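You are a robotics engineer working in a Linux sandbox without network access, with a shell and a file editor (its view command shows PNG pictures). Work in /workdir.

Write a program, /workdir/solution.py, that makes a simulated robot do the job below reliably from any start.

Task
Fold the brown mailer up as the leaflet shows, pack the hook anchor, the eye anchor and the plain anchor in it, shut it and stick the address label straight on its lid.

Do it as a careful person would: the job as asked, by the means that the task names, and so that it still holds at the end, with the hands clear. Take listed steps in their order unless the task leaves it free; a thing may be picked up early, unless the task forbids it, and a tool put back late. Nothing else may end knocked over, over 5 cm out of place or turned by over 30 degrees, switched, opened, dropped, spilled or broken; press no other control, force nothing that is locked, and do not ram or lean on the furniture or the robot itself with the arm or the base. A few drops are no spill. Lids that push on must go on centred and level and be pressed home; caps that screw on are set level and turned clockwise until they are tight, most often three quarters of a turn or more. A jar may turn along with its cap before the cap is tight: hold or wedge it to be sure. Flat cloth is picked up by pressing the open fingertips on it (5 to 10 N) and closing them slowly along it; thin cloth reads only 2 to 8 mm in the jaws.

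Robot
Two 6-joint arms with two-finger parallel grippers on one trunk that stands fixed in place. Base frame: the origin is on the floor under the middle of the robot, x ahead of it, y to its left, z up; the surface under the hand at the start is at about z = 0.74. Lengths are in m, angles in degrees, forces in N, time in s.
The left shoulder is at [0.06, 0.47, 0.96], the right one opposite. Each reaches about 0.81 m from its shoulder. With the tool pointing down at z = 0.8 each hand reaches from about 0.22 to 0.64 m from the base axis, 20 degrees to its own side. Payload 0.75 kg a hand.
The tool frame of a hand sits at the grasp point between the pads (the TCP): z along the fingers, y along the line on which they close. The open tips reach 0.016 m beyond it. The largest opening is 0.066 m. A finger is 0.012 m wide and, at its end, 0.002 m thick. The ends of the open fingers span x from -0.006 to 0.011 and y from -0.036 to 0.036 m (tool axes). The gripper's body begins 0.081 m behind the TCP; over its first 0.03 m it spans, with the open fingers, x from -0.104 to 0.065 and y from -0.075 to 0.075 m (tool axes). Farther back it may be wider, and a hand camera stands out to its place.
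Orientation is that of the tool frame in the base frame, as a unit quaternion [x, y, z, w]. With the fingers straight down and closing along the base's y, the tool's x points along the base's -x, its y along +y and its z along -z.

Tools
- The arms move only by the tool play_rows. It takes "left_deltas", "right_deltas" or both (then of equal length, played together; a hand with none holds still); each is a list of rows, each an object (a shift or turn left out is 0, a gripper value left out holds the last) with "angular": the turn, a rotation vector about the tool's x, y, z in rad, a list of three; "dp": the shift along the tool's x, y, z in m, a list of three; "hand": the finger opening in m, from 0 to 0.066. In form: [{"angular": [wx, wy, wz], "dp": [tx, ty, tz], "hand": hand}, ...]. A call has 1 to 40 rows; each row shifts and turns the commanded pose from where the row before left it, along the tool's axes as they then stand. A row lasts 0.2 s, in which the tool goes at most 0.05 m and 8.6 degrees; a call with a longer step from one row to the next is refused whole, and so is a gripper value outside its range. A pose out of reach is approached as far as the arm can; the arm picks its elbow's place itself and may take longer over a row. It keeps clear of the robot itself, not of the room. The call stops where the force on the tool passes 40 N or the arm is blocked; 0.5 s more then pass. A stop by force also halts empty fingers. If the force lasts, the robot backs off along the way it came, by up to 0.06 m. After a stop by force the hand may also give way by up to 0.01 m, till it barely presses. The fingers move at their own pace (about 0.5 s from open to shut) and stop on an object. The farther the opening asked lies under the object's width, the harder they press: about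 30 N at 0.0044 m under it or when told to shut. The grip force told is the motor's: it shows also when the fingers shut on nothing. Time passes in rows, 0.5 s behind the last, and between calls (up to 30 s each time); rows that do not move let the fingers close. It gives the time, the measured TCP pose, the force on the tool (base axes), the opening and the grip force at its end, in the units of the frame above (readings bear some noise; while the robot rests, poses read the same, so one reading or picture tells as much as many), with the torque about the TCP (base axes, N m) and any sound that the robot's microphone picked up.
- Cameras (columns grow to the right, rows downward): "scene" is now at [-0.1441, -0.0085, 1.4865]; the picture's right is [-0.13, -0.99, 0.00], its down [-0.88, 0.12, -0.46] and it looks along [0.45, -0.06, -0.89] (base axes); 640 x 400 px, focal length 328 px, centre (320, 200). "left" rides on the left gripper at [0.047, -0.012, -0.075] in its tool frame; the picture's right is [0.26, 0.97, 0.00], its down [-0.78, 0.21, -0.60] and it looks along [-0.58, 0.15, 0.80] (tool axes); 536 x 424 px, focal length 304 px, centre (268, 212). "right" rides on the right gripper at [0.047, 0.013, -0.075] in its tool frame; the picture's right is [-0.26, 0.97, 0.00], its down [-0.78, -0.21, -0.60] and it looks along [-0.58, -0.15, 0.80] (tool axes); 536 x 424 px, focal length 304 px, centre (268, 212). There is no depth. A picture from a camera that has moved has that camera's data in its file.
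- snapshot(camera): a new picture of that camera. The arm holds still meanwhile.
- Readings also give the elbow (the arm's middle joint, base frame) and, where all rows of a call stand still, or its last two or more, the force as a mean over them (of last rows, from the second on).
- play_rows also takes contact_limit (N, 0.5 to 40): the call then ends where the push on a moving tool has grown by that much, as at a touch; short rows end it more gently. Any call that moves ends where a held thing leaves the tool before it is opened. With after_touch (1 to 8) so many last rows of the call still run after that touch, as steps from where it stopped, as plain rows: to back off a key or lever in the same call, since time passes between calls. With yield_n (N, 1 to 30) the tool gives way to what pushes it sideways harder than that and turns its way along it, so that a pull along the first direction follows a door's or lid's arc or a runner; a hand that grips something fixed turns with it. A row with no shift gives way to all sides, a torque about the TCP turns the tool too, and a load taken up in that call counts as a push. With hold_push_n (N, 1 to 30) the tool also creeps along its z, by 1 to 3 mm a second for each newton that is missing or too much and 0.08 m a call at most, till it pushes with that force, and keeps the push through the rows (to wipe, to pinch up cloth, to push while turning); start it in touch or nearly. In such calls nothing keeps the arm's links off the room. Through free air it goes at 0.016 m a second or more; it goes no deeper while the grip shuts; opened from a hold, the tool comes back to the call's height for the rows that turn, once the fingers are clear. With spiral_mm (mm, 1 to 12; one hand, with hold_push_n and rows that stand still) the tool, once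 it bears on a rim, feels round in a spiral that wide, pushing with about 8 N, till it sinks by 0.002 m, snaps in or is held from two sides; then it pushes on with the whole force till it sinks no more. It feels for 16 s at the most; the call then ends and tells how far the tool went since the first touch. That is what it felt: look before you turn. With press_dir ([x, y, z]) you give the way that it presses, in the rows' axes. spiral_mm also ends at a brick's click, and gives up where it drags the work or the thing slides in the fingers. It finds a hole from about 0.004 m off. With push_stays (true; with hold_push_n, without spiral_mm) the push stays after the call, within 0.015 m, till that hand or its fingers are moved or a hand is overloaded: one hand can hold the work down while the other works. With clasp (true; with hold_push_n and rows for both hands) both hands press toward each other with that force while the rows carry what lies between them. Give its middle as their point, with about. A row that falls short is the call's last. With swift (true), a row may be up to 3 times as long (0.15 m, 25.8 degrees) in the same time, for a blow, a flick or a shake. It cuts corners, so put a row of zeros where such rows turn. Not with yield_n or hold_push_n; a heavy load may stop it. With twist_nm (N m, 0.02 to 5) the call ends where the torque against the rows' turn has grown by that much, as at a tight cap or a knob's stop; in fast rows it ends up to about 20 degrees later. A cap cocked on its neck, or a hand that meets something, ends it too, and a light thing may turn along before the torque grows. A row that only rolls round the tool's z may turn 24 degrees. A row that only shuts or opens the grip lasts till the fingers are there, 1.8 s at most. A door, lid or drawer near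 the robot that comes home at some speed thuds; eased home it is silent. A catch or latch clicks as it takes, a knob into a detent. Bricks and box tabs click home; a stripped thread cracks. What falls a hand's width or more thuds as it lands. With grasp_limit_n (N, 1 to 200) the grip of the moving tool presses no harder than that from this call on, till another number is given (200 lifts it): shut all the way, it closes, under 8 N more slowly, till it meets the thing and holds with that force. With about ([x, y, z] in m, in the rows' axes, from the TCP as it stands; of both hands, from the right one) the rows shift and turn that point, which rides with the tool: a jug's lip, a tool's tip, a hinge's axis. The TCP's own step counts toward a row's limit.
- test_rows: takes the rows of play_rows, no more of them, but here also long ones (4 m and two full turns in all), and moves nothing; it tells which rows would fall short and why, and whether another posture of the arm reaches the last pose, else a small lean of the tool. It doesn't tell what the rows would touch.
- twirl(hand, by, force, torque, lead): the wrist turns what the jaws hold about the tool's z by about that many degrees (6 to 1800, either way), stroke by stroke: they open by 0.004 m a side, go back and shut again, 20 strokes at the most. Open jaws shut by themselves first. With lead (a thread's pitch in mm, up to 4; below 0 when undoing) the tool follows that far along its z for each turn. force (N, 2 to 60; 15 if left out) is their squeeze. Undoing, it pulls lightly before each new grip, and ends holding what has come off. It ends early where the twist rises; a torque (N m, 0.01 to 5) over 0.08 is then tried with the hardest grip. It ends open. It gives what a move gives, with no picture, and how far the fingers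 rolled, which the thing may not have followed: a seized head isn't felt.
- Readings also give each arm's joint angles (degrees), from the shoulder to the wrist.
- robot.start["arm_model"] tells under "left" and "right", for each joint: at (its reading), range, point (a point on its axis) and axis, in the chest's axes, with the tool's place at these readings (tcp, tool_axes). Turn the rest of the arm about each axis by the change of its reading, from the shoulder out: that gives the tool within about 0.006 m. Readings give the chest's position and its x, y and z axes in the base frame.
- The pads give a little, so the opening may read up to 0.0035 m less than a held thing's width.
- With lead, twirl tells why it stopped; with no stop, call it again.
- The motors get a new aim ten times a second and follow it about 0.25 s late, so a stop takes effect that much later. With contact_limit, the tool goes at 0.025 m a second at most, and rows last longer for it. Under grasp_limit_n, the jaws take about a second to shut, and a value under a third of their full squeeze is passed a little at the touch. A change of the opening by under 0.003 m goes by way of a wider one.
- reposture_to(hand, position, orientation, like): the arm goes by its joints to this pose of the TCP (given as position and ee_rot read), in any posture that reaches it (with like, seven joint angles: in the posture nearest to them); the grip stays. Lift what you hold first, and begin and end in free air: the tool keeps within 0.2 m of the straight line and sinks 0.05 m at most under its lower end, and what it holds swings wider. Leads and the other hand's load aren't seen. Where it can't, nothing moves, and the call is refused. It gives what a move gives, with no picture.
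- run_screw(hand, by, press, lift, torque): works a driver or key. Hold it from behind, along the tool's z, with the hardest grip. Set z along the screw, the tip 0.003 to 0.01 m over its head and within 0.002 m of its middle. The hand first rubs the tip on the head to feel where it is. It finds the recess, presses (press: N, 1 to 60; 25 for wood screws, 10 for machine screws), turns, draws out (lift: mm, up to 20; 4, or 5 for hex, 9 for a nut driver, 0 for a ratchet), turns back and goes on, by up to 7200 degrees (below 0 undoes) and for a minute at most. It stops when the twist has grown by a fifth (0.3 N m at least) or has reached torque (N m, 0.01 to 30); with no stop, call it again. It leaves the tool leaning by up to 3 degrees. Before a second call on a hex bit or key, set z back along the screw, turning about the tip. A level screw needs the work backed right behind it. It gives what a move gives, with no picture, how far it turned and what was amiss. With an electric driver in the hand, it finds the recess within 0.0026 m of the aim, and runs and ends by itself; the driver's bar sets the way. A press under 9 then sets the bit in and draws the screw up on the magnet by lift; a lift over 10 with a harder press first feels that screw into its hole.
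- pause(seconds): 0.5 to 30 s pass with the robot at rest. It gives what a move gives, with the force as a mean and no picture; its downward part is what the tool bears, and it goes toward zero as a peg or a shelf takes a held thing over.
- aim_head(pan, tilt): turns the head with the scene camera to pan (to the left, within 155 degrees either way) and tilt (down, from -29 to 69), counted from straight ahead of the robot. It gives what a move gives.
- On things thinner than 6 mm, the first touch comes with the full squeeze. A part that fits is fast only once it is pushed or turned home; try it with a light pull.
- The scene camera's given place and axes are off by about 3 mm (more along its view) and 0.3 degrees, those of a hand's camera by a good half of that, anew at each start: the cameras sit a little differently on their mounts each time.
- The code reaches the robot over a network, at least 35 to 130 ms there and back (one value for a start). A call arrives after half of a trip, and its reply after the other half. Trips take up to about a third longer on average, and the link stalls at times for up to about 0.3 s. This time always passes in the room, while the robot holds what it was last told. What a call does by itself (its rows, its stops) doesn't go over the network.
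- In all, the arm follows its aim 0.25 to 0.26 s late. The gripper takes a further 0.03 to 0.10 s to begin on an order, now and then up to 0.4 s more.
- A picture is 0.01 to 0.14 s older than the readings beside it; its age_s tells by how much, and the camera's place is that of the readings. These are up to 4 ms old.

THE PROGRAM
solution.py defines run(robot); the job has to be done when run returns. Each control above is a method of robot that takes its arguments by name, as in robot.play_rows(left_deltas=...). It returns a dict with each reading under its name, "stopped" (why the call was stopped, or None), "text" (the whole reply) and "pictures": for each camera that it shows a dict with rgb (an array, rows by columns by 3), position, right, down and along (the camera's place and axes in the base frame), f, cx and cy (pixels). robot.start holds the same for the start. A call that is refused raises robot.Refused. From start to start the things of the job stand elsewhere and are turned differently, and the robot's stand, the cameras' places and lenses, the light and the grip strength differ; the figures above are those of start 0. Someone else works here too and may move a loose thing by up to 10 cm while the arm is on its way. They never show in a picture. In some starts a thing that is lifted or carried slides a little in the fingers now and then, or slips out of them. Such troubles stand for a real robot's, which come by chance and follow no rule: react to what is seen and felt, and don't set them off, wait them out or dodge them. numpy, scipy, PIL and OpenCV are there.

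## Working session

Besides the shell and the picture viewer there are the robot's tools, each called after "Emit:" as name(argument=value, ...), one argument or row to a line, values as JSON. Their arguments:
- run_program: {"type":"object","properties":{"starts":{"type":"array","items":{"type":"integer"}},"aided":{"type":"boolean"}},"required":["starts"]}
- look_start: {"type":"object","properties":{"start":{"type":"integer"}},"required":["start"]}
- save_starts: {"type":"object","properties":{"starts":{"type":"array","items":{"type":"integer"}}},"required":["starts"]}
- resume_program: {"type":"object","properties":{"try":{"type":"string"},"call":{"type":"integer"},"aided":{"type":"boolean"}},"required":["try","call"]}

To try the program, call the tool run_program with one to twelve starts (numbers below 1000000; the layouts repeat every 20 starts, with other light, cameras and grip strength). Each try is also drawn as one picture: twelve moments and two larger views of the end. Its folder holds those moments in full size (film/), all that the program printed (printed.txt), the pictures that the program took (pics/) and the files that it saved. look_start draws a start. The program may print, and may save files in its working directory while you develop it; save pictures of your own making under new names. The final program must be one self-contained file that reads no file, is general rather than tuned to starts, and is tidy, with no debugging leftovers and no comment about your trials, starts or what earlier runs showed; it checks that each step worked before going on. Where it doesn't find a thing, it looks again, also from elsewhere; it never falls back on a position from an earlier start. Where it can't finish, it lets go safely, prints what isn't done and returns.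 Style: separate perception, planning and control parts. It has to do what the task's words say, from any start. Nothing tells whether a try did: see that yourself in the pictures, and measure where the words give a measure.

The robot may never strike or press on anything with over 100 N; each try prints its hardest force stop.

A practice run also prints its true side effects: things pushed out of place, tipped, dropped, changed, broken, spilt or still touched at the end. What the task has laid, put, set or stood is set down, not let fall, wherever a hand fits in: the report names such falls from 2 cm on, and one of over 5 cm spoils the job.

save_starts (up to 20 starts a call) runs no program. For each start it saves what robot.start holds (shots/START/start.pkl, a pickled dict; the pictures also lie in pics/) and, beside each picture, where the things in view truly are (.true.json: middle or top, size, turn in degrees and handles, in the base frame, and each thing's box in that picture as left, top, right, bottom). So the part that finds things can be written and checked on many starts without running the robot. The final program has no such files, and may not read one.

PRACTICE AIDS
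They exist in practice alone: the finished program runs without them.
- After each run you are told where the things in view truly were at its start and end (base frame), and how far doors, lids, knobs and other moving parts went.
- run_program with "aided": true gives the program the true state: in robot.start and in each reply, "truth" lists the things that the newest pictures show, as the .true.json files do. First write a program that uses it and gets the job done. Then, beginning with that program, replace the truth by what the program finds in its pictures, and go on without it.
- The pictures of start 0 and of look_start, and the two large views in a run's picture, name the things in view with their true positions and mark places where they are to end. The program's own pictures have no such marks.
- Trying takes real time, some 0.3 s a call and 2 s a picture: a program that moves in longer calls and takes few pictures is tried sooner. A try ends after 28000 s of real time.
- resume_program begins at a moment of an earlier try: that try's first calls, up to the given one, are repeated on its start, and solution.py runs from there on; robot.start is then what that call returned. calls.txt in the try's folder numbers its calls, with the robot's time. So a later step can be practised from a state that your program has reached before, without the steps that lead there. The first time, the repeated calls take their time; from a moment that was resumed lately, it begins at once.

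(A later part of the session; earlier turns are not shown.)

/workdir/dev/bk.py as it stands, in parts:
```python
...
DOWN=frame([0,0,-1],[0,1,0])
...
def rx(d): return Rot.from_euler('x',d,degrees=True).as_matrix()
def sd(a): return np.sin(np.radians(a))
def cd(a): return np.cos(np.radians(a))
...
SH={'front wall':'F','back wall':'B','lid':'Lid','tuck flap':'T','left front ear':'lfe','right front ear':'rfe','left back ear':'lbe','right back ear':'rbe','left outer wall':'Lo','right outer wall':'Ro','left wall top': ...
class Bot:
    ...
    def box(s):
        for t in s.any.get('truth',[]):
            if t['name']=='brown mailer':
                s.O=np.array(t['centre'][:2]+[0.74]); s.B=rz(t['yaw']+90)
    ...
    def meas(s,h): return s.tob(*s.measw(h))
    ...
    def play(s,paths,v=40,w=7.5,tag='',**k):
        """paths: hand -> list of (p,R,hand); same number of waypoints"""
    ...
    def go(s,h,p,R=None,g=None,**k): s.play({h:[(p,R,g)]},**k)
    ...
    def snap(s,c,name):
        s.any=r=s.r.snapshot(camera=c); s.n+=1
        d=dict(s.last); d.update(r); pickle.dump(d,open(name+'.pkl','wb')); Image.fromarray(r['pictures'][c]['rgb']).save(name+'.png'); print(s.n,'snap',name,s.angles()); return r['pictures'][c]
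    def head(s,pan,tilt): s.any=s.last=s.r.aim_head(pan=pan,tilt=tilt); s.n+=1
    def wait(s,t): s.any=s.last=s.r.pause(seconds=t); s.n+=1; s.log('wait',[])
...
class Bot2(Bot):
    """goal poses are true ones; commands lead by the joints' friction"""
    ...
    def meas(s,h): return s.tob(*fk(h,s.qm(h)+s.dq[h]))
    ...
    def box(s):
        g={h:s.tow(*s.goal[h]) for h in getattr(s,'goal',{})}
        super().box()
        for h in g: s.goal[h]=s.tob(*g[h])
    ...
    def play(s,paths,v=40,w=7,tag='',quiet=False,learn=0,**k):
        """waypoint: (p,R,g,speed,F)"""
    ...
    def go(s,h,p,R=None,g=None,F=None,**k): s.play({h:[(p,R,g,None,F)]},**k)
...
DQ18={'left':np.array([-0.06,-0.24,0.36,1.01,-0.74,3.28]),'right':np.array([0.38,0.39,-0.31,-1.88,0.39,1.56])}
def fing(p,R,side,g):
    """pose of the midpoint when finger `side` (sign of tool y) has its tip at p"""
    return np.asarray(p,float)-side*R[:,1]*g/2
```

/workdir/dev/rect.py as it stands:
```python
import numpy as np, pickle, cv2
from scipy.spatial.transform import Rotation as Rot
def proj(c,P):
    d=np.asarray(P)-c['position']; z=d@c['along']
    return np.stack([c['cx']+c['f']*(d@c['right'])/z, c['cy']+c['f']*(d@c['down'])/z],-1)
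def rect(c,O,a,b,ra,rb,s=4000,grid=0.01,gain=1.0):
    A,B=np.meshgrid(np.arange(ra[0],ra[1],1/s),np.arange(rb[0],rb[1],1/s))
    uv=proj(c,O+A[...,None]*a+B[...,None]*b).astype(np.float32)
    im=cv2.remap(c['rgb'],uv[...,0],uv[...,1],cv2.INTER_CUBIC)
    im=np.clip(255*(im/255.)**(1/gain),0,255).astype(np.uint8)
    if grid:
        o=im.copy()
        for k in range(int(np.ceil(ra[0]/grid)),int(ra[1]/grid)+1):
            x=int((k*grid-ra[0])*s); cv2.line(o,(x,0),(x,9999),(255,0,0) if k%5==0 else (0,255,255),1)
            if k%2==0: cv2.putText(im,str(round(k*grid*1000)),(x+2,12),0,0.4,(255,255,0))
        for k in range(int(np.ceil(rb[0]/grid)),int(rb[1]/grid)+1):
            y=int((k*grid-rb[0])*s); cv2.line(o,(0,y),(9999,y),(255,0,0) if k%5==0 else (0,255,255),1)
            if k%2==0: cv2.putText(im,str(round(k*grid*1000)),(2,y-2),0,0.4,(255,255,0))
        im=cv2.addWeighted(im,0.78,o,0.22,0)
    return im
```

View /workdir/start0/pics/000_scene.png

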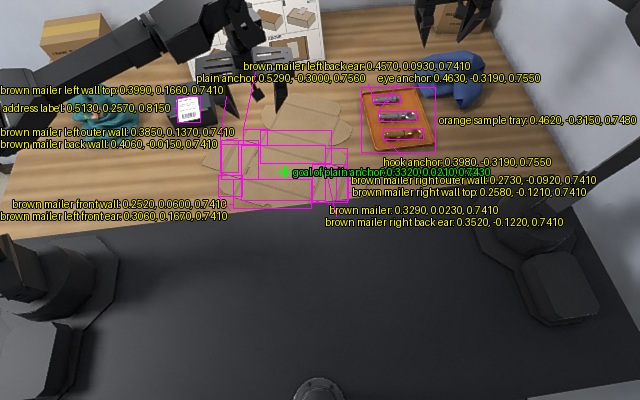

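```bash
cd /workdir; python3 - <<E
import json,glob
f=sorted(glob.glob('shots/18/pics/*scene*.true.json'))[0]
d=json.load(open(f))
for t in (d if isinstance(d,list) else d.get('things',d)): print(t)
E
ls v | head -50; ls runs/012_start18 runs/008_start18; cat runs/008_start18/printed.txt
```

```text
{'name': 'brown mailer', 'centre': [0.323, -0.007, 0.741], 'size': [0.196, 0.113, 0.003], 'yaw': -89.0, 'tilt': 0, 'foot_top_z': [0.74, 0.743], 'box': [315, 242, 378, 281]}
{'name': 'hook anchor', 'centre': [0.396, -0.319, 0.755], 'size': [0.116, 0.038, 0.021], 'yaw': -90.0, 'tilt': 8, 'foot_top_z': [0.736, 0.773], 'box': [426, 247, 461, 260]}
{'name': 'brown mailer inside', 'top': [0.327, -0.006, 0.743], 'size': [0.152, 0.086], 'yaw': -89.0}
{'name': 'eye anchor', 'centre': [0.461, -0.319, 0.755], 'size': [0.116, 0.04, 0.021], 'yaw': -90.0, 'tilt': 8, 'foot_top_z': [0.736, 0.773], 'box': [424, 231, 457, 243]}
{'name': 'plain anchor', 'centre': [0.527, -0.3, 0.756], 'size': [0.08, 0.02, 0.021], 'yaw': -90.0, 'tilt': 5, 'foot_top_z': [0.745, 0.767], 'box': [421, 217, 445, 224]}
{'name': 'address label', 'centre': [0.493, 0.302, 0.815], 'size': [0.055, 0.08, 0.0], 'yaw': -59.0, 'tilt': 0, 'foot_top_z': [0.815, 0.816], 'box': [258, 188, 278, 207]}
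{'name': 'brown mailer left outer wall', 'centre': [0.321, 0.121, 0.741], 'moves': 'turns', 'axis': [1.0, 0.01, 0.0], 'pivot': [0.322, 0.092, 0.741], 'now': -0.0, 'shut_open': [90.0, 0.0], 'box': [297, 240, 320, 272]}
{'name': 'brown mailer left wall top', 'centre': [0.321, 0.153, 0.741], 'moves': 'turns', 'axis': [1.0, 0.01, 0.0], 'pivot': [0.321, 0.15, 0.741], 'now': 0.0, 'shut_open': [90.0, 0.0], 'box': [295, 241, 303, 269]}
{'name': 'brown mailer left back ear', 'centre': [0.406, 0.114, 0.741], 'handles': [[0.401, 0.134, 0.741]], 'moves': 'turns', 'axis': [1.0, 0.01, 0.0], 'pivot': [0.408, 0.089, 0.741], 'now': 0.0, 'shut_open': [90.0, 0.0], 'box': [307, 229, 323, 242]}
{'name': 'brown mailer left inner wall', 'centre': [0.321, 0.185, 0.741], 'handles': [[0.32, 0.206, 0.741]], 'moves': 'turns', 'axis': [1.0, 0.01, 0.0], 'pivot': [0.321, 0.157, 0.741], 'now': 0.0, 'shut_open': [90.0, 0.0], 'box': [278, 239, 301, 269]}
{'name': 'brown mailer left front ear', 'centre': [0.237, 0.112, 0.741], 'handles': [[0.241, 0.132, 0.741]], 'moves': 'turns', 'axis': [1.0, 0.01, 0.0], 'pivot': [0.235, 0.087, 0.741], 'now': -0.0, 'shut_open': [90.0, 0.0], 'box': [297, 271, 316, 286]}
{'name': 'brown mailer back wall', 'centre': [0.408, -0.006, 0.741], 'moves': 'turns', 'axis': [0.01, -1.0, 0.0], 'pivot': [0.379, -0.006, 0.741], 'now': -0.0, 'shut_open': [90.0, 0.0], 'box': [321, 229, 377, 249]}
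{'name': 'brown mailer front wall', 'centre': [0.237, -0.007, 0.741], 'moves': 'turns', 'axis': [-0.01, 1.0, 0.0], 'pivot': [0.266, -0.007, 0.741], 'now': 0.0, 'shut_open': [90.0, 0.0], 'box': [314, 272, 377, 295]}
{'name': 'brown mailer left lid wing', 'centre': [0.492, 0.104, 0.741], 'handles': [[0.503, 0.124, 0.741]], 'moves': 'turns', 'axis': [1.0, 0.01, 0.0], 'pivot': [0.49, 0.082, 0.741], 'now': 0.0, 'shut_open': [90.0, 0.0], 'box': [314, 208, 329, 229]}
{'name': 'brown mailer lid', 'centre': [0.492, -0.005, 0.741], 'moves': 'turns', 'axis': [0.01, -1.0, 0.0], 'pivot': [0.437, -0.005, 0.741], 'now': -0.0, 'shut_open': [90.0, 0.0], 'box': [325, 206, 375, 235]}
{'name': 'brown mailer right inner wall', 'centre': [0.325, -0.198, 0.741], 'handles': [[0.325, -0.219, 0.741]], 'moves': 'turns', 'axis': [-1.0, -0.01, 0.0], 'pivot': [0.325, -0.17, 0.741], 'now': 0.0, 'shut_open': [90.0, 0.0], 'box': [397, 252, 418, 284]}
a.png
b.png
g0.png
g45c.png
g90.png
g90c.png
gm90.png
leaf1.png
leaf2.png
leaf3.png
leaf4.png
runs/008_start18:
a20.pkl
a20.png
a35.pkl
a35.png
a45.pkl
a45.png
calls.txt
film
film.png
pics
printed.txt
s.pkl
s.png
solution.py

runs/012_start18:
a25.pkl
a25.png
a50.pkl
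a50.png
a8.pkl
a8.png
calls.txt
film
film.png
pics
printed.txt
s.pkl
s.png
solution.py
2 home l(-3,235,113.1) e(-3,0,-7) F(8,-4,-3) w66 |  box(0,0,1 y-89 t0)  
3 home r(1,-43,116.2) e(1,-3,-4) F(1,0,4) w66 |  box(0,0,1 y-89 t0)  
4 snap s  box(0,0,1 y-89 t0)
5  l(-6,237,23.5) e(-6,2,-6) F(1,-2,4) w0 r(-4,-47,9.3) e(-4,-7,-11) F(1,1,4) w0 |  box(0,0,1 y-89 t0)  
6  r(0,-40,3.7) e(0,-0,1) F(-5,-7,15) w0 |  box(4,8,1 y-90 t0)  
7  r(4,-34,3.6) e(4,6,16) F(-9,-14,31) w0 |  box(8,14,1 y-90 t0)  
-- 35 0
9  l(-1,225,6.7) e(0,0,0) F(-1,-0,1) w0 |  box(8,15,1 y-90 t0) stopped in row 6 (left hand): the force on the tool passed its limit a 
10  l(3,221,5.3) e(0,0,0) F(-1,-0,-0) w0 |  box(11,11,1 y-90 t0) stopped in row 5 (left hand): the force on the tool passed its limit a 
11  l(7,216,4.6) e(7,3,10) F(-11,16,31) w0 |  box(12,8,2 y-90 t0)  
12  l(9,211,4.8) e(9,4,10) F(-10,15,29) w0 |  box(14,2,1 y-91 t0)  
13  l(2,210,5.6) e(2,3,1) F(7,-2,-5) w0 |  box(14,1,1 y-90 t0)  
14 snap a35  box(14,1,2 y-90 t0)
15  l(-4,208,10.8) e(-4,3,-4) F(3,-2,-7) w0 |  box(13,1,1 y-89 t0)  
16  l(-1,202,27.3) e(-1,2,-3) F(-1,3,-6) w0 |  box(13,1,1 y-89 t0)  
17  l(-3,237,17.0) e(-3,2,-3) F(-0,-1,2) w0 |  box(13,1,1 y-89 t0)  
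-- 45 66
19  l(0,206,25.9) e(0,1,8) F(-9,15,30) w64 |  box(14,2,1 y-89 t0)  
20  l(1,205,26.5) e(0,0,0) F(3,1,2) w65 |  box(14,1,1 y-89 t0) stopped in row 3 (left hand): the force on the tool passed its limit a 
21  l(1,204,26.4) e(0,0,0) F(-2,0,-1) w65 |  box(14,1,1 y-89 t0) stopped in row 5 (left hand): the force on the tool passed its limit a 
22  l(4,203,26.5) e(0,0,0) F(1,-1,1) w65 |  box(14,1,1 y-89 t0) stopped in row 6 (left hand): the force on the tool passed its limit a 
23  l(3,188,27.4) e(3,4,-1) F(-6,6,3) w66 |  box(13,-7,1 y-89 t0)  
24 snap a45  box(13,-8,1 y-89 t0)
25  l(1,184,35.1) e(1,2,-3) F(6,0,-8) w66 | Lo=3 Lt=1 Li=1 box(13,-11,2 y-89 t0)  
26  l(-0,180,49.9) e(-0,3,-3) F(-1,4,-7) w66 | Lo=7 Lt=4 Li=4 box(12,-13,2 y-89 t0)  
27  l(-3,212,42.2) e(-3,1,-1) F(2,-2,4) w65 | Li=1 box(12,-13,2 y-89 t0)  
-- 20 66
29  l(0,197,12.9) e(0,0,7) F(-9,13,30) w66 | Li=1 box(12,-13,2 y-89 t0)  
30  l(0,197,12.8) e(0,0,0) F(2,1,2) w66 | Li=1 box(12,-13,2 y-89 t0) stopped in row 3 (left hand): the force on the tool passed its limit a 
31  l(1,197,12.7) e(0,0,0) F(1,0,3) w66 | Li=1 box(12,-13,2 y-89 t0) stopped in row 6 (left hand): the force on the tool passed its limit a 
32  l(2,197,12.3) e(0,0,0) F(2,-0,3) w66 | Li=1 box(12,-13,2 y-89 t0) stopped in row 7 (left hand): the force on the tool passed its limit a 
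33  l(-1,176,14.6) e(-1,0,-2) F(-6,7,3) w66 | Li=1 box(12,-13,2 y-89 t0)  
34 snap a20 Li=1 box(12,-13,2 y-89 t0)
35  l(-1,174,24.7) e(-1,-0,-2) F(2,0,-7) w66 | Li=1 box(12,-13,2 y-89 t0)  
36  l(-1,171,39.1) e(-1,2,-2) F(-1,2,-6) w66 | Li=1 box(12,-13,2 y-89 t0)  
37  l(-1,205,28.8) e(-1,1,-2) F(6,-6,-5) w66 | Li=1 box(12,-13,2 y-89 t0)  
```

View /workdir/v/leaf1.png

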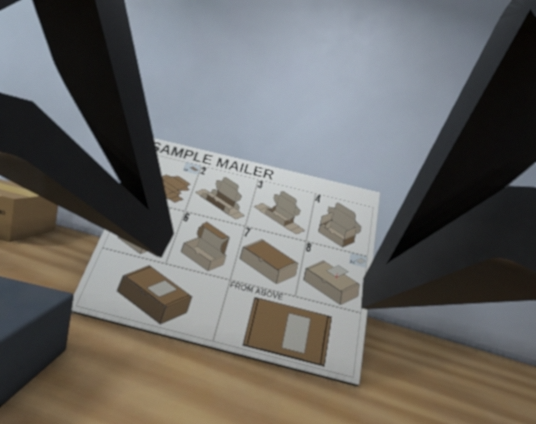

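View /workdir/runs/012_start18/film.png

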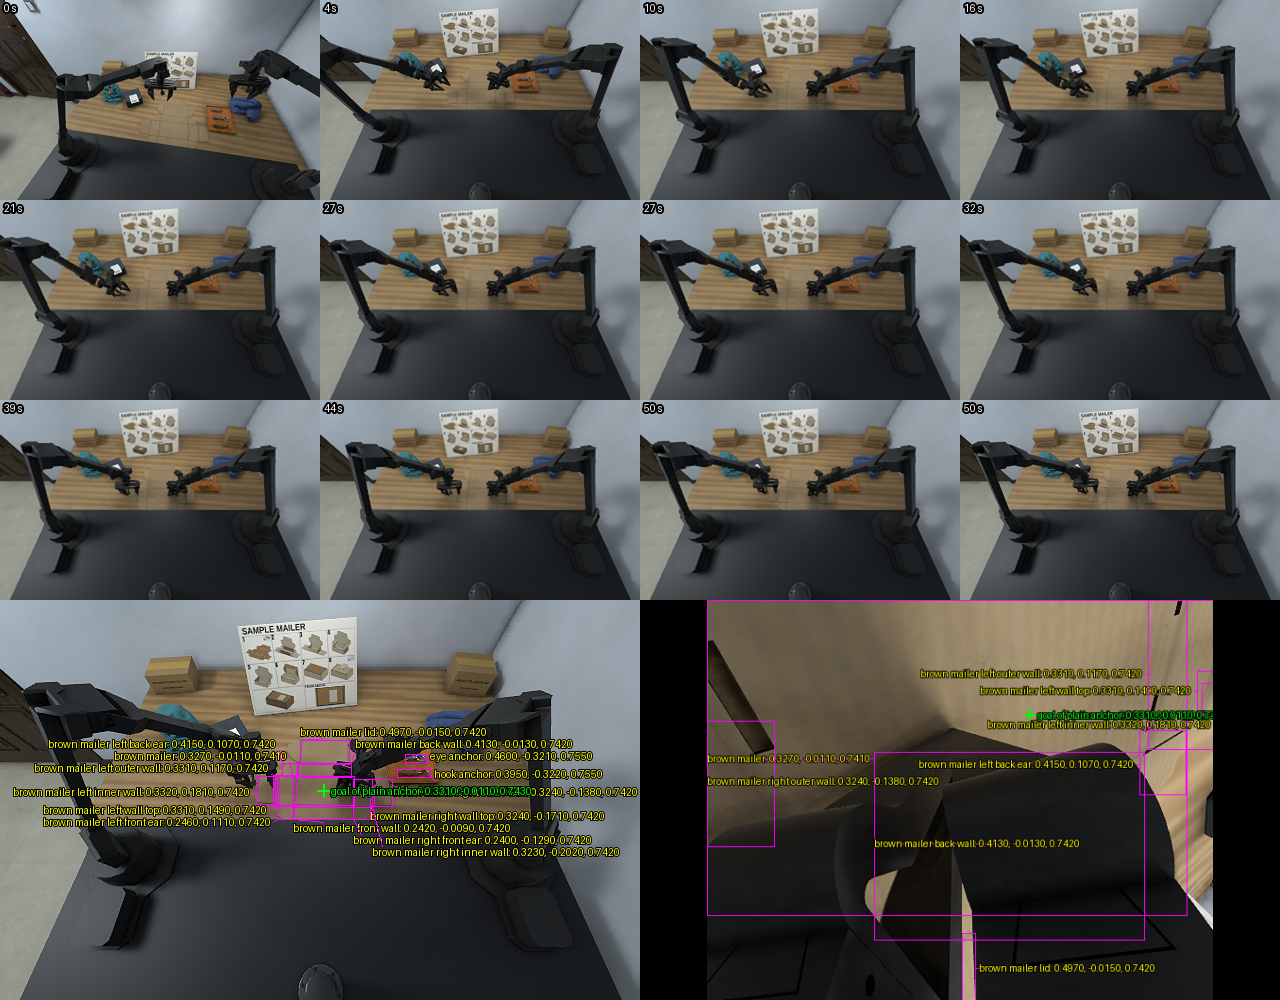

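```bash
cd /workdir; cat dev/bk.py > solution.py; cat >> solution.py <<E
def ang(b,n):
    for t in b.any.get('truth',[]):
        if SH.get(t['name'][13:])==n: return t['now']
def run(robot):
    b=Bot2(robot,DQ18)
    b.head(0,60)
    RR=rx(35)@DOWN; R=rx(-35)@DOWN; g=66; U=80
    P=lambda v,z:fing((U,v,z),R,1,g)
    b.play({'left':[(P(158,80),R,g)],'right':[((20,-40,80),RR,0)]},learn=0.7,quiet=True)
    b.snap('scene','s')
    b.play({'left':[(P(158,15),R,g)],'right':[((20,-40,18),RR,0)]},learn=0.7,quiet=True)
    b.play({'right':[((20,-40,3),RR,0,5),(None,None,None,None,(0,0,-18))]})
    b.box()
    b.go('left',P(156,12),R,learn=0.7,quiet=True)
    b.play({'left':[(P(156,2),R,g,4),(None,None,None,None,(0,0,-4))]})
    z=(b.meas('left')[0]+b.meas('left')[1][:,1]*33)[2]; print('z',z)
    b.go('left',P(151,z),v=2,F=(0,-1,-1))
    b.go('left',P(148,z),v=2,F=(0,-6,0))
    A=lambda a,r=53:(P(95+r*cd(a),z+r*sd(a)),R,None,3,(0,-6*cd(a),-6*sd(a)))
    for a in (10,20,30,45,60,75): b.play({'left':[A(a-5),A(a)]})
    b.snap('left','a')
    b.go('left',P(95+64*cd(70),z+64*sd(70)),F=(0,0,0),v=4)
    b.go('left',P(165,30),v=15); b.wait(5)
    b.go('left',P(160,8),v=15,g=0)
    Q=lambda a,r=35:((U,95+r*cd(a)+4*sd(a),2+r*sd(a)-4*cd(a)),R,0,8)
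    b.go('left',(U,160,6),v=15)
    for top in (60,90,110,130):
        b.play({'left':[Q(a,40) for a in range(10,top+1,10)]})
        b.play({'left':[Q(a,40) for a in range(top,9,-10)]})
        print('rest',top,ang(b,'lbe'))
    b.wait(20)
    b.snap('scene','s2')
E
```

```text
(no output)
```

Emit:
run_program(
  starts=[18],
  aided=true,
)

```text
start 18: the program ran to its end; ended at 75 s after 31 calls; force stops 0; side effects: parcel is still touched; picture: runs/013_start18/film.png
truly, at the start (base frame, m): brown mailer middle [0.323, -0.007, 0.741], turned -89.0 degrees; hook anchor middle [0.396, -0.319, 0.755], turned -90.0 degrees; brown mailer inside top [0.327, -0.006, 0.743], turned -89.0 degrees; eye anchor middle [0.461, -0.319, 0.755], turned -90.0 degrees; plain anchor middle [0.527, -0.3, 0.756], turned -90.0 degrees; address label middle [0.493, 0.302, 0.815], turned -59.0 degrees; brown mailer left outer wall middle [0.321, 0.121, 0.741], turned to -0.0 degrees (shut 90.0, open 0.0); brown mailer left wall top middle [0.321, 0.153, 0.741], turned to 0.0 degrees (shut 90.0, open 0.0); brown mailer left back ear middle [0.406, 0.114, 0.741], turned to 0.0 degrees (shut 90.0, open 0.0); brown mailer left inner wall middle [0.321, 0.185, 0.741], turned to 0.0 degrees (shut 90.0, open 0.0); brown mailer left front ear middle [0.237, 0.112, 0.741], turned to -0.0 degrees (shut 90.0, open 0.0); brown mailer back wall middle [0.408, -0.006, 0.741], turned to -0.0 degrees (shut 90.0, open 0.0); brown mailer front wall middle [0.237, -0.007, 0.741], turned to 0.0 degrees (shut 90.0, open 0.0); brown mailer left lid wing middle [0.492, 0.104, 0.741], turned to 0.0 degrees (shut 90.0, open 0.0); brown mailer lid middle [0.492, -0.005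, 0.741], turned to -0.0 degrees (shut 90.0, open 0.0); brown mailer right inner wall middle [0.325, -0.198, 0.741], turned to 0.0 degrees (shut 90.0, open 0.0)
truly, at the end (base frame, m): brown mailer middle [0.323, -0.009, 0.741], turned -90.0 degrees; hook anchor middle [0.396, -0.319, 0.755], turned -90.0 degrees; brown mailer inside top [0.327, -0.009, 0.743], turned -90.0 degrees; eye anchor middle [0.46, -0.319, 0.755], turned -90.0 degrees; plain anchor middle [0.527, -0.3, 0.756], turned -90.0 degrees; brown mailer left back ear middle [0.407, 0.099, 0.763], turned to 59.0 degrees (shut 90.0, open 0.0); brown mailer left wall top middle [0.322, 0.151, 0.742], turned to -0.1 degrees (shut 90.0, open 0.0); brown mailer back wall middle [0.409, -0.008, 0.741], turned to 0.0 degrees (shut 90.0, open 0.0); brown mailer left outer wall middle [0.323, 0.119, 0.742], turned to 0.1 degrees (shut 90.0, open 0.0); brown mailer right outer wall middle [0.324, -0.136, 0.742], turned to 0.8 degrees (shut 90.0, open 0.0); brown mailer left inner wall middle [0.322, 0.183, 0.742], turned to -0.0 degrees (shut 90.0, open 0.0); brown mailer right back ear middle [0.408, -0.128, 0.742], turned to 0.0 degrees (shut 90.0, open 0.0); brown mailer left lid wing middle [0.493, 0.1, 0.742], turned to 0.0 degrees (shut 90.0, open 0.0); brown mailer right wall top middle [0.324, -0.169, 0.742], turned to -0.0 degrees (shut 90.0, open 0.0); brown mailer front wall middle [0.238, -0.009, 0.742], turned to 0.2 degrees (shut 90.0, open 0.0); brown mailer right front ear middle [0.24, -0.129, 0.742], turned to 0.0 degrees (shut 90.0, open 0.0)
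truly, parts that move: brown mailer left outer wall turns from 90 (shut) to 0 (open) degrees: -0 at the start, -0 to 0.1 on the way, 0.1 at the end; brown mailer left wall top turns from 90 (shut) to 0 (open) degrees: 0 at the start, -0.1 to 0 on the way, -0.1 at the end; brown mailer left back ear turns from 90 (shut) to 0 (open) degrees: 0 at the start, 0 to 117.6 on the way, 59 at the end; brown mailer left inner wall turns from 90 (shut) to 0 (open) degrees: 0 at the start, 0 to 0 on the way, -0 at the end; brown mailer left front ear turns from 90 (shut) to 0 (open) degrees: -0 at the start, -0 to -0 on the way, -0 at the end; brown mailer back wall turns from 90 (shut) to 0 (open) degrees: -0 at the start, -0 to 0.5 on the way, 0 at the end; brown mailer front wall turns from 90 (shut) to 0 (open) degrees: 0 at the start, 0 to 0.2 on the way, 0.2 at the end; brown mailer left lid wing turns from 90 (shut) to 0 (open) degrees: 0 at the start, 0 to 0 on the way, 0 at the end
3 snap s  box(0,0,1 y-89 t0)
5  r(19,-38,3.7) e(-1,2,1) F(-2,4,16) w0 |  box(0,0,1 y-89 t0)  
7  l(78,128,21.2) e(-2,-1,0) F(-1,-0,4) w65 |  box(0,0,1 y-89 t0)  
z 2.374921616968251
8  l(80,126,21.4) e(-0,2,0) F(-6,6,3) w66 |  box(0,0,1 y-89 t0)  
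9  l(77,117,23.5) e(-3,-4,2) F(-6,15,5) w66 | Ro=1 box(-0,-1,1 y-89 t0)  
10  l(78,116,30.3) e(-2,-4,-0) F(1,8,-6) w66 | lbe=8 Ro=1 box(-0,-1,1 y-90 t0)  
11  l(78,113,39.5) e(-2,-4,0) F(4,7,-5) w66 | lbe=18 Ro=1 box(-0,-1,1 y-90 t0)  
12  l(78,110,47.1) e(-2,-4,-1) F(2,6,-5) w66 | lbe=27 Ro=1 box(-0,-1,1 y-90 t0)  
13  l(77,104,55.1) e(-3,-1,-4) F(1,4,-6) w66 | lbe=38 Ro=1 box(-0,-1,1 y-90 t0)  
14  l(76,97,61.3) e(-4,3,-6) F(-0,5,-3) w66 | lbe=48 Ro=1 box(-0,-1,1 y-90 t0)  
15  l(76,88,67.7) e(-4,6,-5) F(-8,11,7) w66 | lbe=61 Ro=1 box(-0,-1,1 y-90 t0)  
16 snap a lbe=60 Ro=1 box(-0,-1,1 y-90 t0)
17  l(78,94,77.0) e(-2,4,-4) F(8,-8,-4) w66 | lbe=28 Ro=1 box(-0,-2,1 y-90 t0)  
18  l(81,140,49.2) e(1,2,0) F(2,-2,4) w66 | lbe=28 Ro=1 box(-0,-2,1 y-90 t0)  
19 wait | lbe=28 Ro=1 box(-0,-2,1 y-90 t0)  
20  l(80,134,27.9) e(0,1,1) F(-7,5,4) w0 | lbe=28 Ro=1 box(-0,-2,1 y-90 t0)  
21  l(80,161,5.2) e(0,1,-1) F(1,-2,4) w0 | lbe=21 Ro=1 box(-0,-2,1 y-90 t0)  
22  l(79,120,33.0) e(-1,2,-2) F(1,1,-8) w0 | lbe=56 Ro=1 box(-0,-2,1 y-90 t0)  
23  l(79,140,3.9) e(-1,5,-1) F(1,1,4) w0 | lbe=15 Ro=1 box(-0,-2,1 y-90 t0)  
rest 60 14.9
24  l(78,102,42.6) e(-2,3,1) F(-7,9,4) w0 | lbe=79 Ro=1 box(-0,-2,1 y-90 t0)  
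25  l(79,137,5.8) e(-1,2,1) F(1,-3,4) w0 | lbe=38 Ro=1 box(-0,-2,1 y-90 t0)  
rest 90 38.2
26  l(82,90,41.7) e(2,5,1) F(-7,7,4) w0 | lbe=96 Ro=1 box(-0,-2,1 y-90 t0)  
27  l(79,137,6.4) e(-1,2,1) F(2,-2,5) w0 | lbe=47 Ro=1 box(-0,-2,1 y-90 t0)  
rest 110 47.3
28  l(82,76,36.8) e(2,3,2) F(-7,7,4) w0 | lbe=117 Ro=1 box(-0,-2,1 y-90 t0)  
29  l(78,136,6.4) e(-2,1,1) F(1,-1,4) w0 | lbe=59 Ro=1 box(-0,-2,1 y-90 t0)  
rest 130 59.0
30 wait | lbe=59 Ro=1 box(-0,-2,1 y-90 t0)  
31 snap s2 lbe=59 Ro=1 box(-0,-2,1 y-90 t0)
```

```bash
cd /workdir; cat dev/bk.py > solution.py; cat >> solution.py <<E
def ang(b,n):
    for t in b.any.get('truth',[]):
        if SH.get(t['name'][13:])==n: return t['now']
def run(robot):
    b=Bot2(robot,DQ18) if 'left_position' in robot.start else None
    R=rx(-35)@DOWN; U=80
    b.go('left',(U,150,15),R,learn=1)
    Q=lambda a,r=35:((U,95+r*cd(a)+4*sd(a),2+r*sd(a)-4*cd(a)),R,0,10)
    for top,t in ((130,15),(150,0),(170,0),(185,0),(185,15)):
        b.play({'left':[Q(a,36) for a in list(range(40,top,15))+[top]]})
        if t: b.wait(t)
        b.play({'left':[Q(a,36) for a in list(range(top,40,-15))]+[((U,150,15),R,0,10)]})
        print('rest',top,t,ang(b,'lbe'))
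    b.wait(20)
    b.snap('left','s2')
E
cat runs/013_start18/calls.txt | tail -5
```

```text
27 48.1 s play_rows
28 51.4 s play_rows
29 54.6 s play_rows
30 75.3 s pause
31 75.4 s snapshot
```

Emit:
resume_program(
  try="013_start18",
  call=30,
  aided=true,
)

```text
start 18: the program ran to its end; ended at 159 s after 15 calls; force stops 0; side effects: parcel is still touched; picture: runs/014_start18/film.png
truly, at the start (base frame, m): brown mailer middle [0.323, -0.007, 0.741], turned -89.0 degrees; hook anchor middle [0.396, -0.319, 0.755], turned -90.0 degrees; brown mailer inside top [0.327, -0.006, 0.743], turned -89.0 degrees; eye anchor middle [0.461, -0.319, 0.755], turned -90.0 degrees; plain anchor middle [0.527, -0.3, 0.756], turned -90.0 degrees; address label middle [0.493, 0.302, 0.815], turned -59.0 degrees; brown mailer left outer wall middle [0.321, 0.121, 0.741], turned to -0.0 degrees (shut 90.0, open 0.0); brown mailer left wall top middle [0.321, 0.153, 0.741], turned to 0.0 degrees (shut 90.0, open 0.0); brown mailer left back ear middle [0.406, 0.114, 0.741], turned to 0.0 degrees (shut 90.0, open 0.0); brown mailer left inner wall middle [0.321, 0.185, 0.741], turned to 0.0 degrees (shut 90.0, open 0.0); brown mailer left front ear middle [0.237, 0.112, 0.741], turned to -0.0 degrees (shut 90.0, open 0.0); brown mailer back wall middle [0.408, -0.006, 0.741], turned to -0.0 degrees (shut 90.0, open 0.0); brown mailer front wall middle [0.237, -0.007, 0.741], turned to 0.0 degrees (shut 90.0, open 0.0); brown mailer left lid wing middle [0.492, 0.104, 0.741], turned to 0.0 degrees (shut 90.0, open 0.0); brown mailer lid middle [0.492, -0.005, 0.741], turned to -0.0 degrees (shut 90.0, open 0.0); brown mailer right inner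 wall middle [0.325, -0.198, 0.741], turned to 0.0 degrees (shut 90.0, open 0.0)
truly, at the end (base frame, m): brown mailer middle [0.326, -0.01, 0.741], turned -91.0 degrees; hook anchor middle [0.395, -0.321, 0.755], turned -89.0 degrees; brown mailer inside top [0.33, -0.01, 0.743], turned -91.0 degrees; eye anchor middle [0.46, -0.32, 0.755], turned -89.0 degrees; address label middle [0.493, 0.302, 0.815], turned -59.0 degrees; brown mailer left back ear middle [0.411, 0.078, 0.766], turned to 103.7 degrees (shut 90.0, open 0.0); brown mailer back wall middle [0.411, -0.011, 0.741], turned to 0.0 degrees (shut 90.0, open 0.0); brown mailer right outer wall middle [0.324, -0.138, 0.742], turned to 0.6 degrees (shut 90.0, open 0.0); brown mailer left wall top middle [0.328, 0.15, 0.742], turned to -0.1 degrees (shut 90.0, open 0.0); brown mailer left inner wall middle [0.328, 0.182, 0.742], turned to -0.0 degrees (shut 90.0, open 0.0); brown mailer left outer wall middle [0.327, 0.117, 0.742], turned to 0.1 degrees (shut 90.0, open 0.0); brown mailer left lid wing middle [0.497, 0.096, 0.742], turned to 0.0 degrees (shut 90.0, open 0.0); brown mailer right wall top middle [0.323, -0.17, 0.742], turned to 0.1 degrees (shut 90.0, open 0.0); brown mailer front wall middle [0.24, -0.009, 0.742], turned to 0.1 degrees (shut 90.0, open 0.0); brown mailer right front ear middle [0.24, -0.129, 0.742], turned to 0.0 degrees (shut 90.0, open 0.0); brown mailer right inner wall middle [0.323, -0.202, 0.743], turned to 0.1 degrees (shut 90.0, open 0.0)
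truly, parts that move: brown mailer left outer wall turns from 90 (shut) to 0 (open) degrees: -0 at the start, -0 to 0.2 on the way, 0.1 at the end; brown mailer left wall top turns from 90 (shut) to 0 (open) degrees: 0 at the start, -0.1 to 0 on the way, -0.1 at the end; brown mailer left back ear turns from 90 (shut) to 0 (open) degrees: 0 at the start, 0 to 172 on the way, 103.7 at the end; brown mailer left inner wall turns from 90 (shut) to 0 (open) degrees: 0 at the start, 0 to 0 on the way, -0 at the end; brown mailer left front ear turns from 90 (shut) to 0 (open) degrees: -0 at the start, -0 to -0 on the way, -0 at the end; brown mailer back wall turns from 90 (shut) to 0 (open) degrees: -0 at the start, -0 to 0.2 on the way, 0 at the end; brown mailer front wall turns from 90 (shut) to 0 (open) degrees: 0 at the start, 0 to 0.2 on the way, 0.1 at the end; brown mailer left lid wing turns from 90 (shut) to 0 (open) degrees: 0 at the start, 0 to 0 on the way, 0 at the end
1  l(80,155,8.6) e(0,5,-6) F(-2,1,-7) w0 | lbe=57 Ro=1 box(0,0,1 y-91 t0)  
2  l(79,76,34.2) e(-1,1,2) F(-8,8,3) w0 | lbe=124 Ro=1 box(0,0,1 y-91 t0)  
3 wait | lbe=126 Ro=1 box(0,0,1 y-91 t0)  
4  l(79,150,15.4) e(-1,-0,0) F(2,-4,2) w0 | lbe=74 Ro=1 box(0,0,1 y-91 t0)  
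rest 130 15 74.4
5  l(80,65,26.5) e(-0,-1,3) F(-8,8,4) w0 | lbe=144 Ro=1 box(0,0,1 y-91 t0)  
6  l(78,150,15.5) e(-2,0,0) F(8,-5,-5) w0 | lbe=79 Ro=1 box(0,0,1 y-91 t0)  
rest 150 0 78.8
7  l(80,59,16.1) e(0,-1,4) F(-7,7,6) w0 | lbe=162 Ro=1 box(0,0,1 y-91 t0)  
8  l(79,149,16.5) e(-1,-1,1) F(5,-3,1) w0 | lbe=86 Ro=1 box(0,0,1 y-91 t0)  
rest 170 0 86.1
9  l(80,57,10.3) e(-0,-2,7) F(-7,9,10) w0 | lbe=172 Ro=1 box(0,0,1 y-91 t0)  
10  l(78,150,15.8) e(-2,0,1) F(4,-4,-1) w0 | lbe=93 Ro=1 box(0,0,1 y-91 t0)  
rest 185 0 92.8
11  l(81,58,10.0) e(1,-1,7) F(-8,10,11) w0 | lbe=172 Ro=1 box(0,0,1 y-91 t0)  
12 wait | lbe=172 Ro=1 box(0,0,1 y-91 t0)  
13  l(79,149,17.7) e(-1,-1,3) F(5,-3,1) w0 | lbe=104 Ro=1 box(0,0,1 y-91 t0)  
rest 185 15 103.7
14 wait | lbe=104 Ro=1 box(1,0,1 y-91 t0)  
15 snap s2 lbe=104 Ro=1 box(1,0,1 y-91 t0)
```

```bash
cd /workdir; python3 - <<E
import json,glob,pickle,numpy as np,sys
sys.path.insert(0,'dev')
from rect import *
from PIL import Image
names=set()
ims=[]
for s in range(20):
    T={}
    for f in sorted(glob.glob(f'shots/{s}/pics/*.true.json')):
        d=json.load(open(f))
        for t in (d if isinstance(d,list) else d.get('things',d)): T[t['name']]=t
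    names|=set(T)
    o=f'{s:2d}'
    for n in ('brown mailer','address label','orange sample tray','hook anchor','eye anchor','plain anchor'):
        t=T.get(n); o+=' | '+(f"{t['centre'][0]:.3f} {t['centre'][1]:6.3f} {t['yaw']:4.0f}" if t else ' '*17)
    print(o)
    c=pickle.load(open(f'shots/{s}/start.pkl','rb'))['pictures']['scene']
    im=rect(c,np.array([0.85,0.6,0.745]),np.array([0,-1,0]),np.array([-1,0,0]),(0,1.2),(0,0.7),s=330,grid=0)
    for x in (0.2,0.3,0.4,0.5,0.6,0.7): cv2.line(im,(0,int((0.85-x)*330)),(8,int((0.85-x)*330)),(255,255,0))
    cv2.putText(im,str(s),(10,20),0,0.6,(255,255,0),2); ims.append(im)
print([n for n in names if not n.startswith('brown')])
Image.fromarray(np.vstack([np.hstack(ims[i:i+4]) for i in range(0,20,4)])).save('v/a.png')
E
```

```text
 0 | 0.329  0.023 -116 | 0.513  0.257  -82 | 0.462 -0.315  -90 | 0.398 -0.319  -89 | 0.463 -0.319  -90 | 0.529 -0.300  -90
 1 | 0.250 -0.057  -83 | 0.419  0.263  -95 | 0.410 -0.365  -90 | 0.346 -0.369  -90 | 0.411 -0.369  -90 | 0.477 -0.350  -90
 2 | 0.304 -0.033 -114 | 0.463  0.268  -92 | 0.406 -0.355  -84 | 0.342 -0.365  -84 | 0.407 -0.358  -84 | 0.470 -0.332  -84
 3 | 0.285 -0.124  -71 | 0.383  0.292  -90 | 0.517 -0.342  -99 | 0.452 -0.336  -99 | 0.517 -0.345  -99 | 0.585 -0.337  -99
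 4 | 0.264 -0.036  -83 | 0.406  0.279  -88 | 0.410 -0.365  -90 | 0.346 -0.369  -90 | 0.411 -0.369  -90 | 0.477 -0.350  -90
 5 | 0.300 -0.077  -81 | 0.382  0.304 -102 | 0.313 -0.451 -176 | 0.305 -0.387 -176 | 0.309 -0.452 -176 | 0.333 -0.517 -176
 6 | 0.348  0.049  -81 | 0.434  0.255  -65 | 0.460 -0.315  -90 | 0.396 -0.319  -90 | 0.461 -0.319  -90 | 0.527 -0.300  -90
 7 | 0.323 -0.001 -104 | 0.490  0.299 -118 |                   | 0.396 -0.319  -90 | 0.461 -0.319  -90 | 0.527 -0.300  -90
 8 | 0.357  0.003  -96 | 0.437  0.296 -114 |                   | 0.396 -0.369  -90 | 0.461 -0.369  -90 | 0.527 -0.350  -90
 9 | 0.341  0.050  -73 | 0.469  0.300  -86 |                   | 0.396 -0.319  -90 | 0.461 -0.319  -90 | 0.527 -0.300  -90
10 | 0.461 -0.001  125 | 0.428  0.286 -109 | 0.409 -0.365  -88 | 0.344 -0.371  -88 | 0.409 -0.369  -88 | 0.475 -0.348  -88
11 | 0.325  0.035  -82 | 0.494  0.303  -85 | 0.460 -0.315  -90 | 0.396 -0.319  -90 | 0.461 -0.319  -90 | 0.527 -0.300  -90
12 | 0.310  0.018  -84 | 0.512  0.290  -96 |                   | 0.396 -0.319  -90 | 0.461 -0.319  -90 | 0.527 -0.300  -90
13 | 0.346 -0.023 -105 | 0.460  0.323 -117 | 0.460 -0.315  -90 | 0.396 -0.319  -90 | 0.461 -0.319  -90 | 0.527 -0.300  -90
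14 | 0.303 -0.048  -66 | 0.436  0.296 -123 | 0.410 -0.365  -90 | 0.346 -0.369  -90 | 0.411 -0.369  -90 | 0.477 -0.350  -90
15 | 0.320 -0.047  -75 | 0.394  0.270  -88 | 0.447 -0.367  -89 | 0.382 -0.371  -89 | 0.447 -0.370  -89 | 0.513 -0.351  -89
16 | 0.335  0.020  -83 | 0.395  0.322  -98 |                   | 0.628 -0.264  100 | 0.564 -0.275  100 | 0.502 -0.305  100
17 | 0.291 -0.071  -81 | 0.414  0.286 -103 | 0.482 -0.314  -93 | 0.418 -0.313  -93 | 0.482 -0.317  -94 | 0.549 -0.302  -93
18 | 0.323 -0.007  -89 | 0.493  0.302  -59 |                   | 0.396 -0.319  -90 | 0.461 -0.319  -90 | 0.527 -0.300  -90
19 | 0.255 -0.074  -95 | 0.430  0.260  -91 | 0.410 -0.315  -90 | 0.346 -0.319  -90 | 0.411 -0.319  -90 | 0.477 -0.300  -90
['orange sample tray', 'hook anchor', 'blue shorts', 'eye anchor', 'address label', 'plain anchor', 'label feeder']
```

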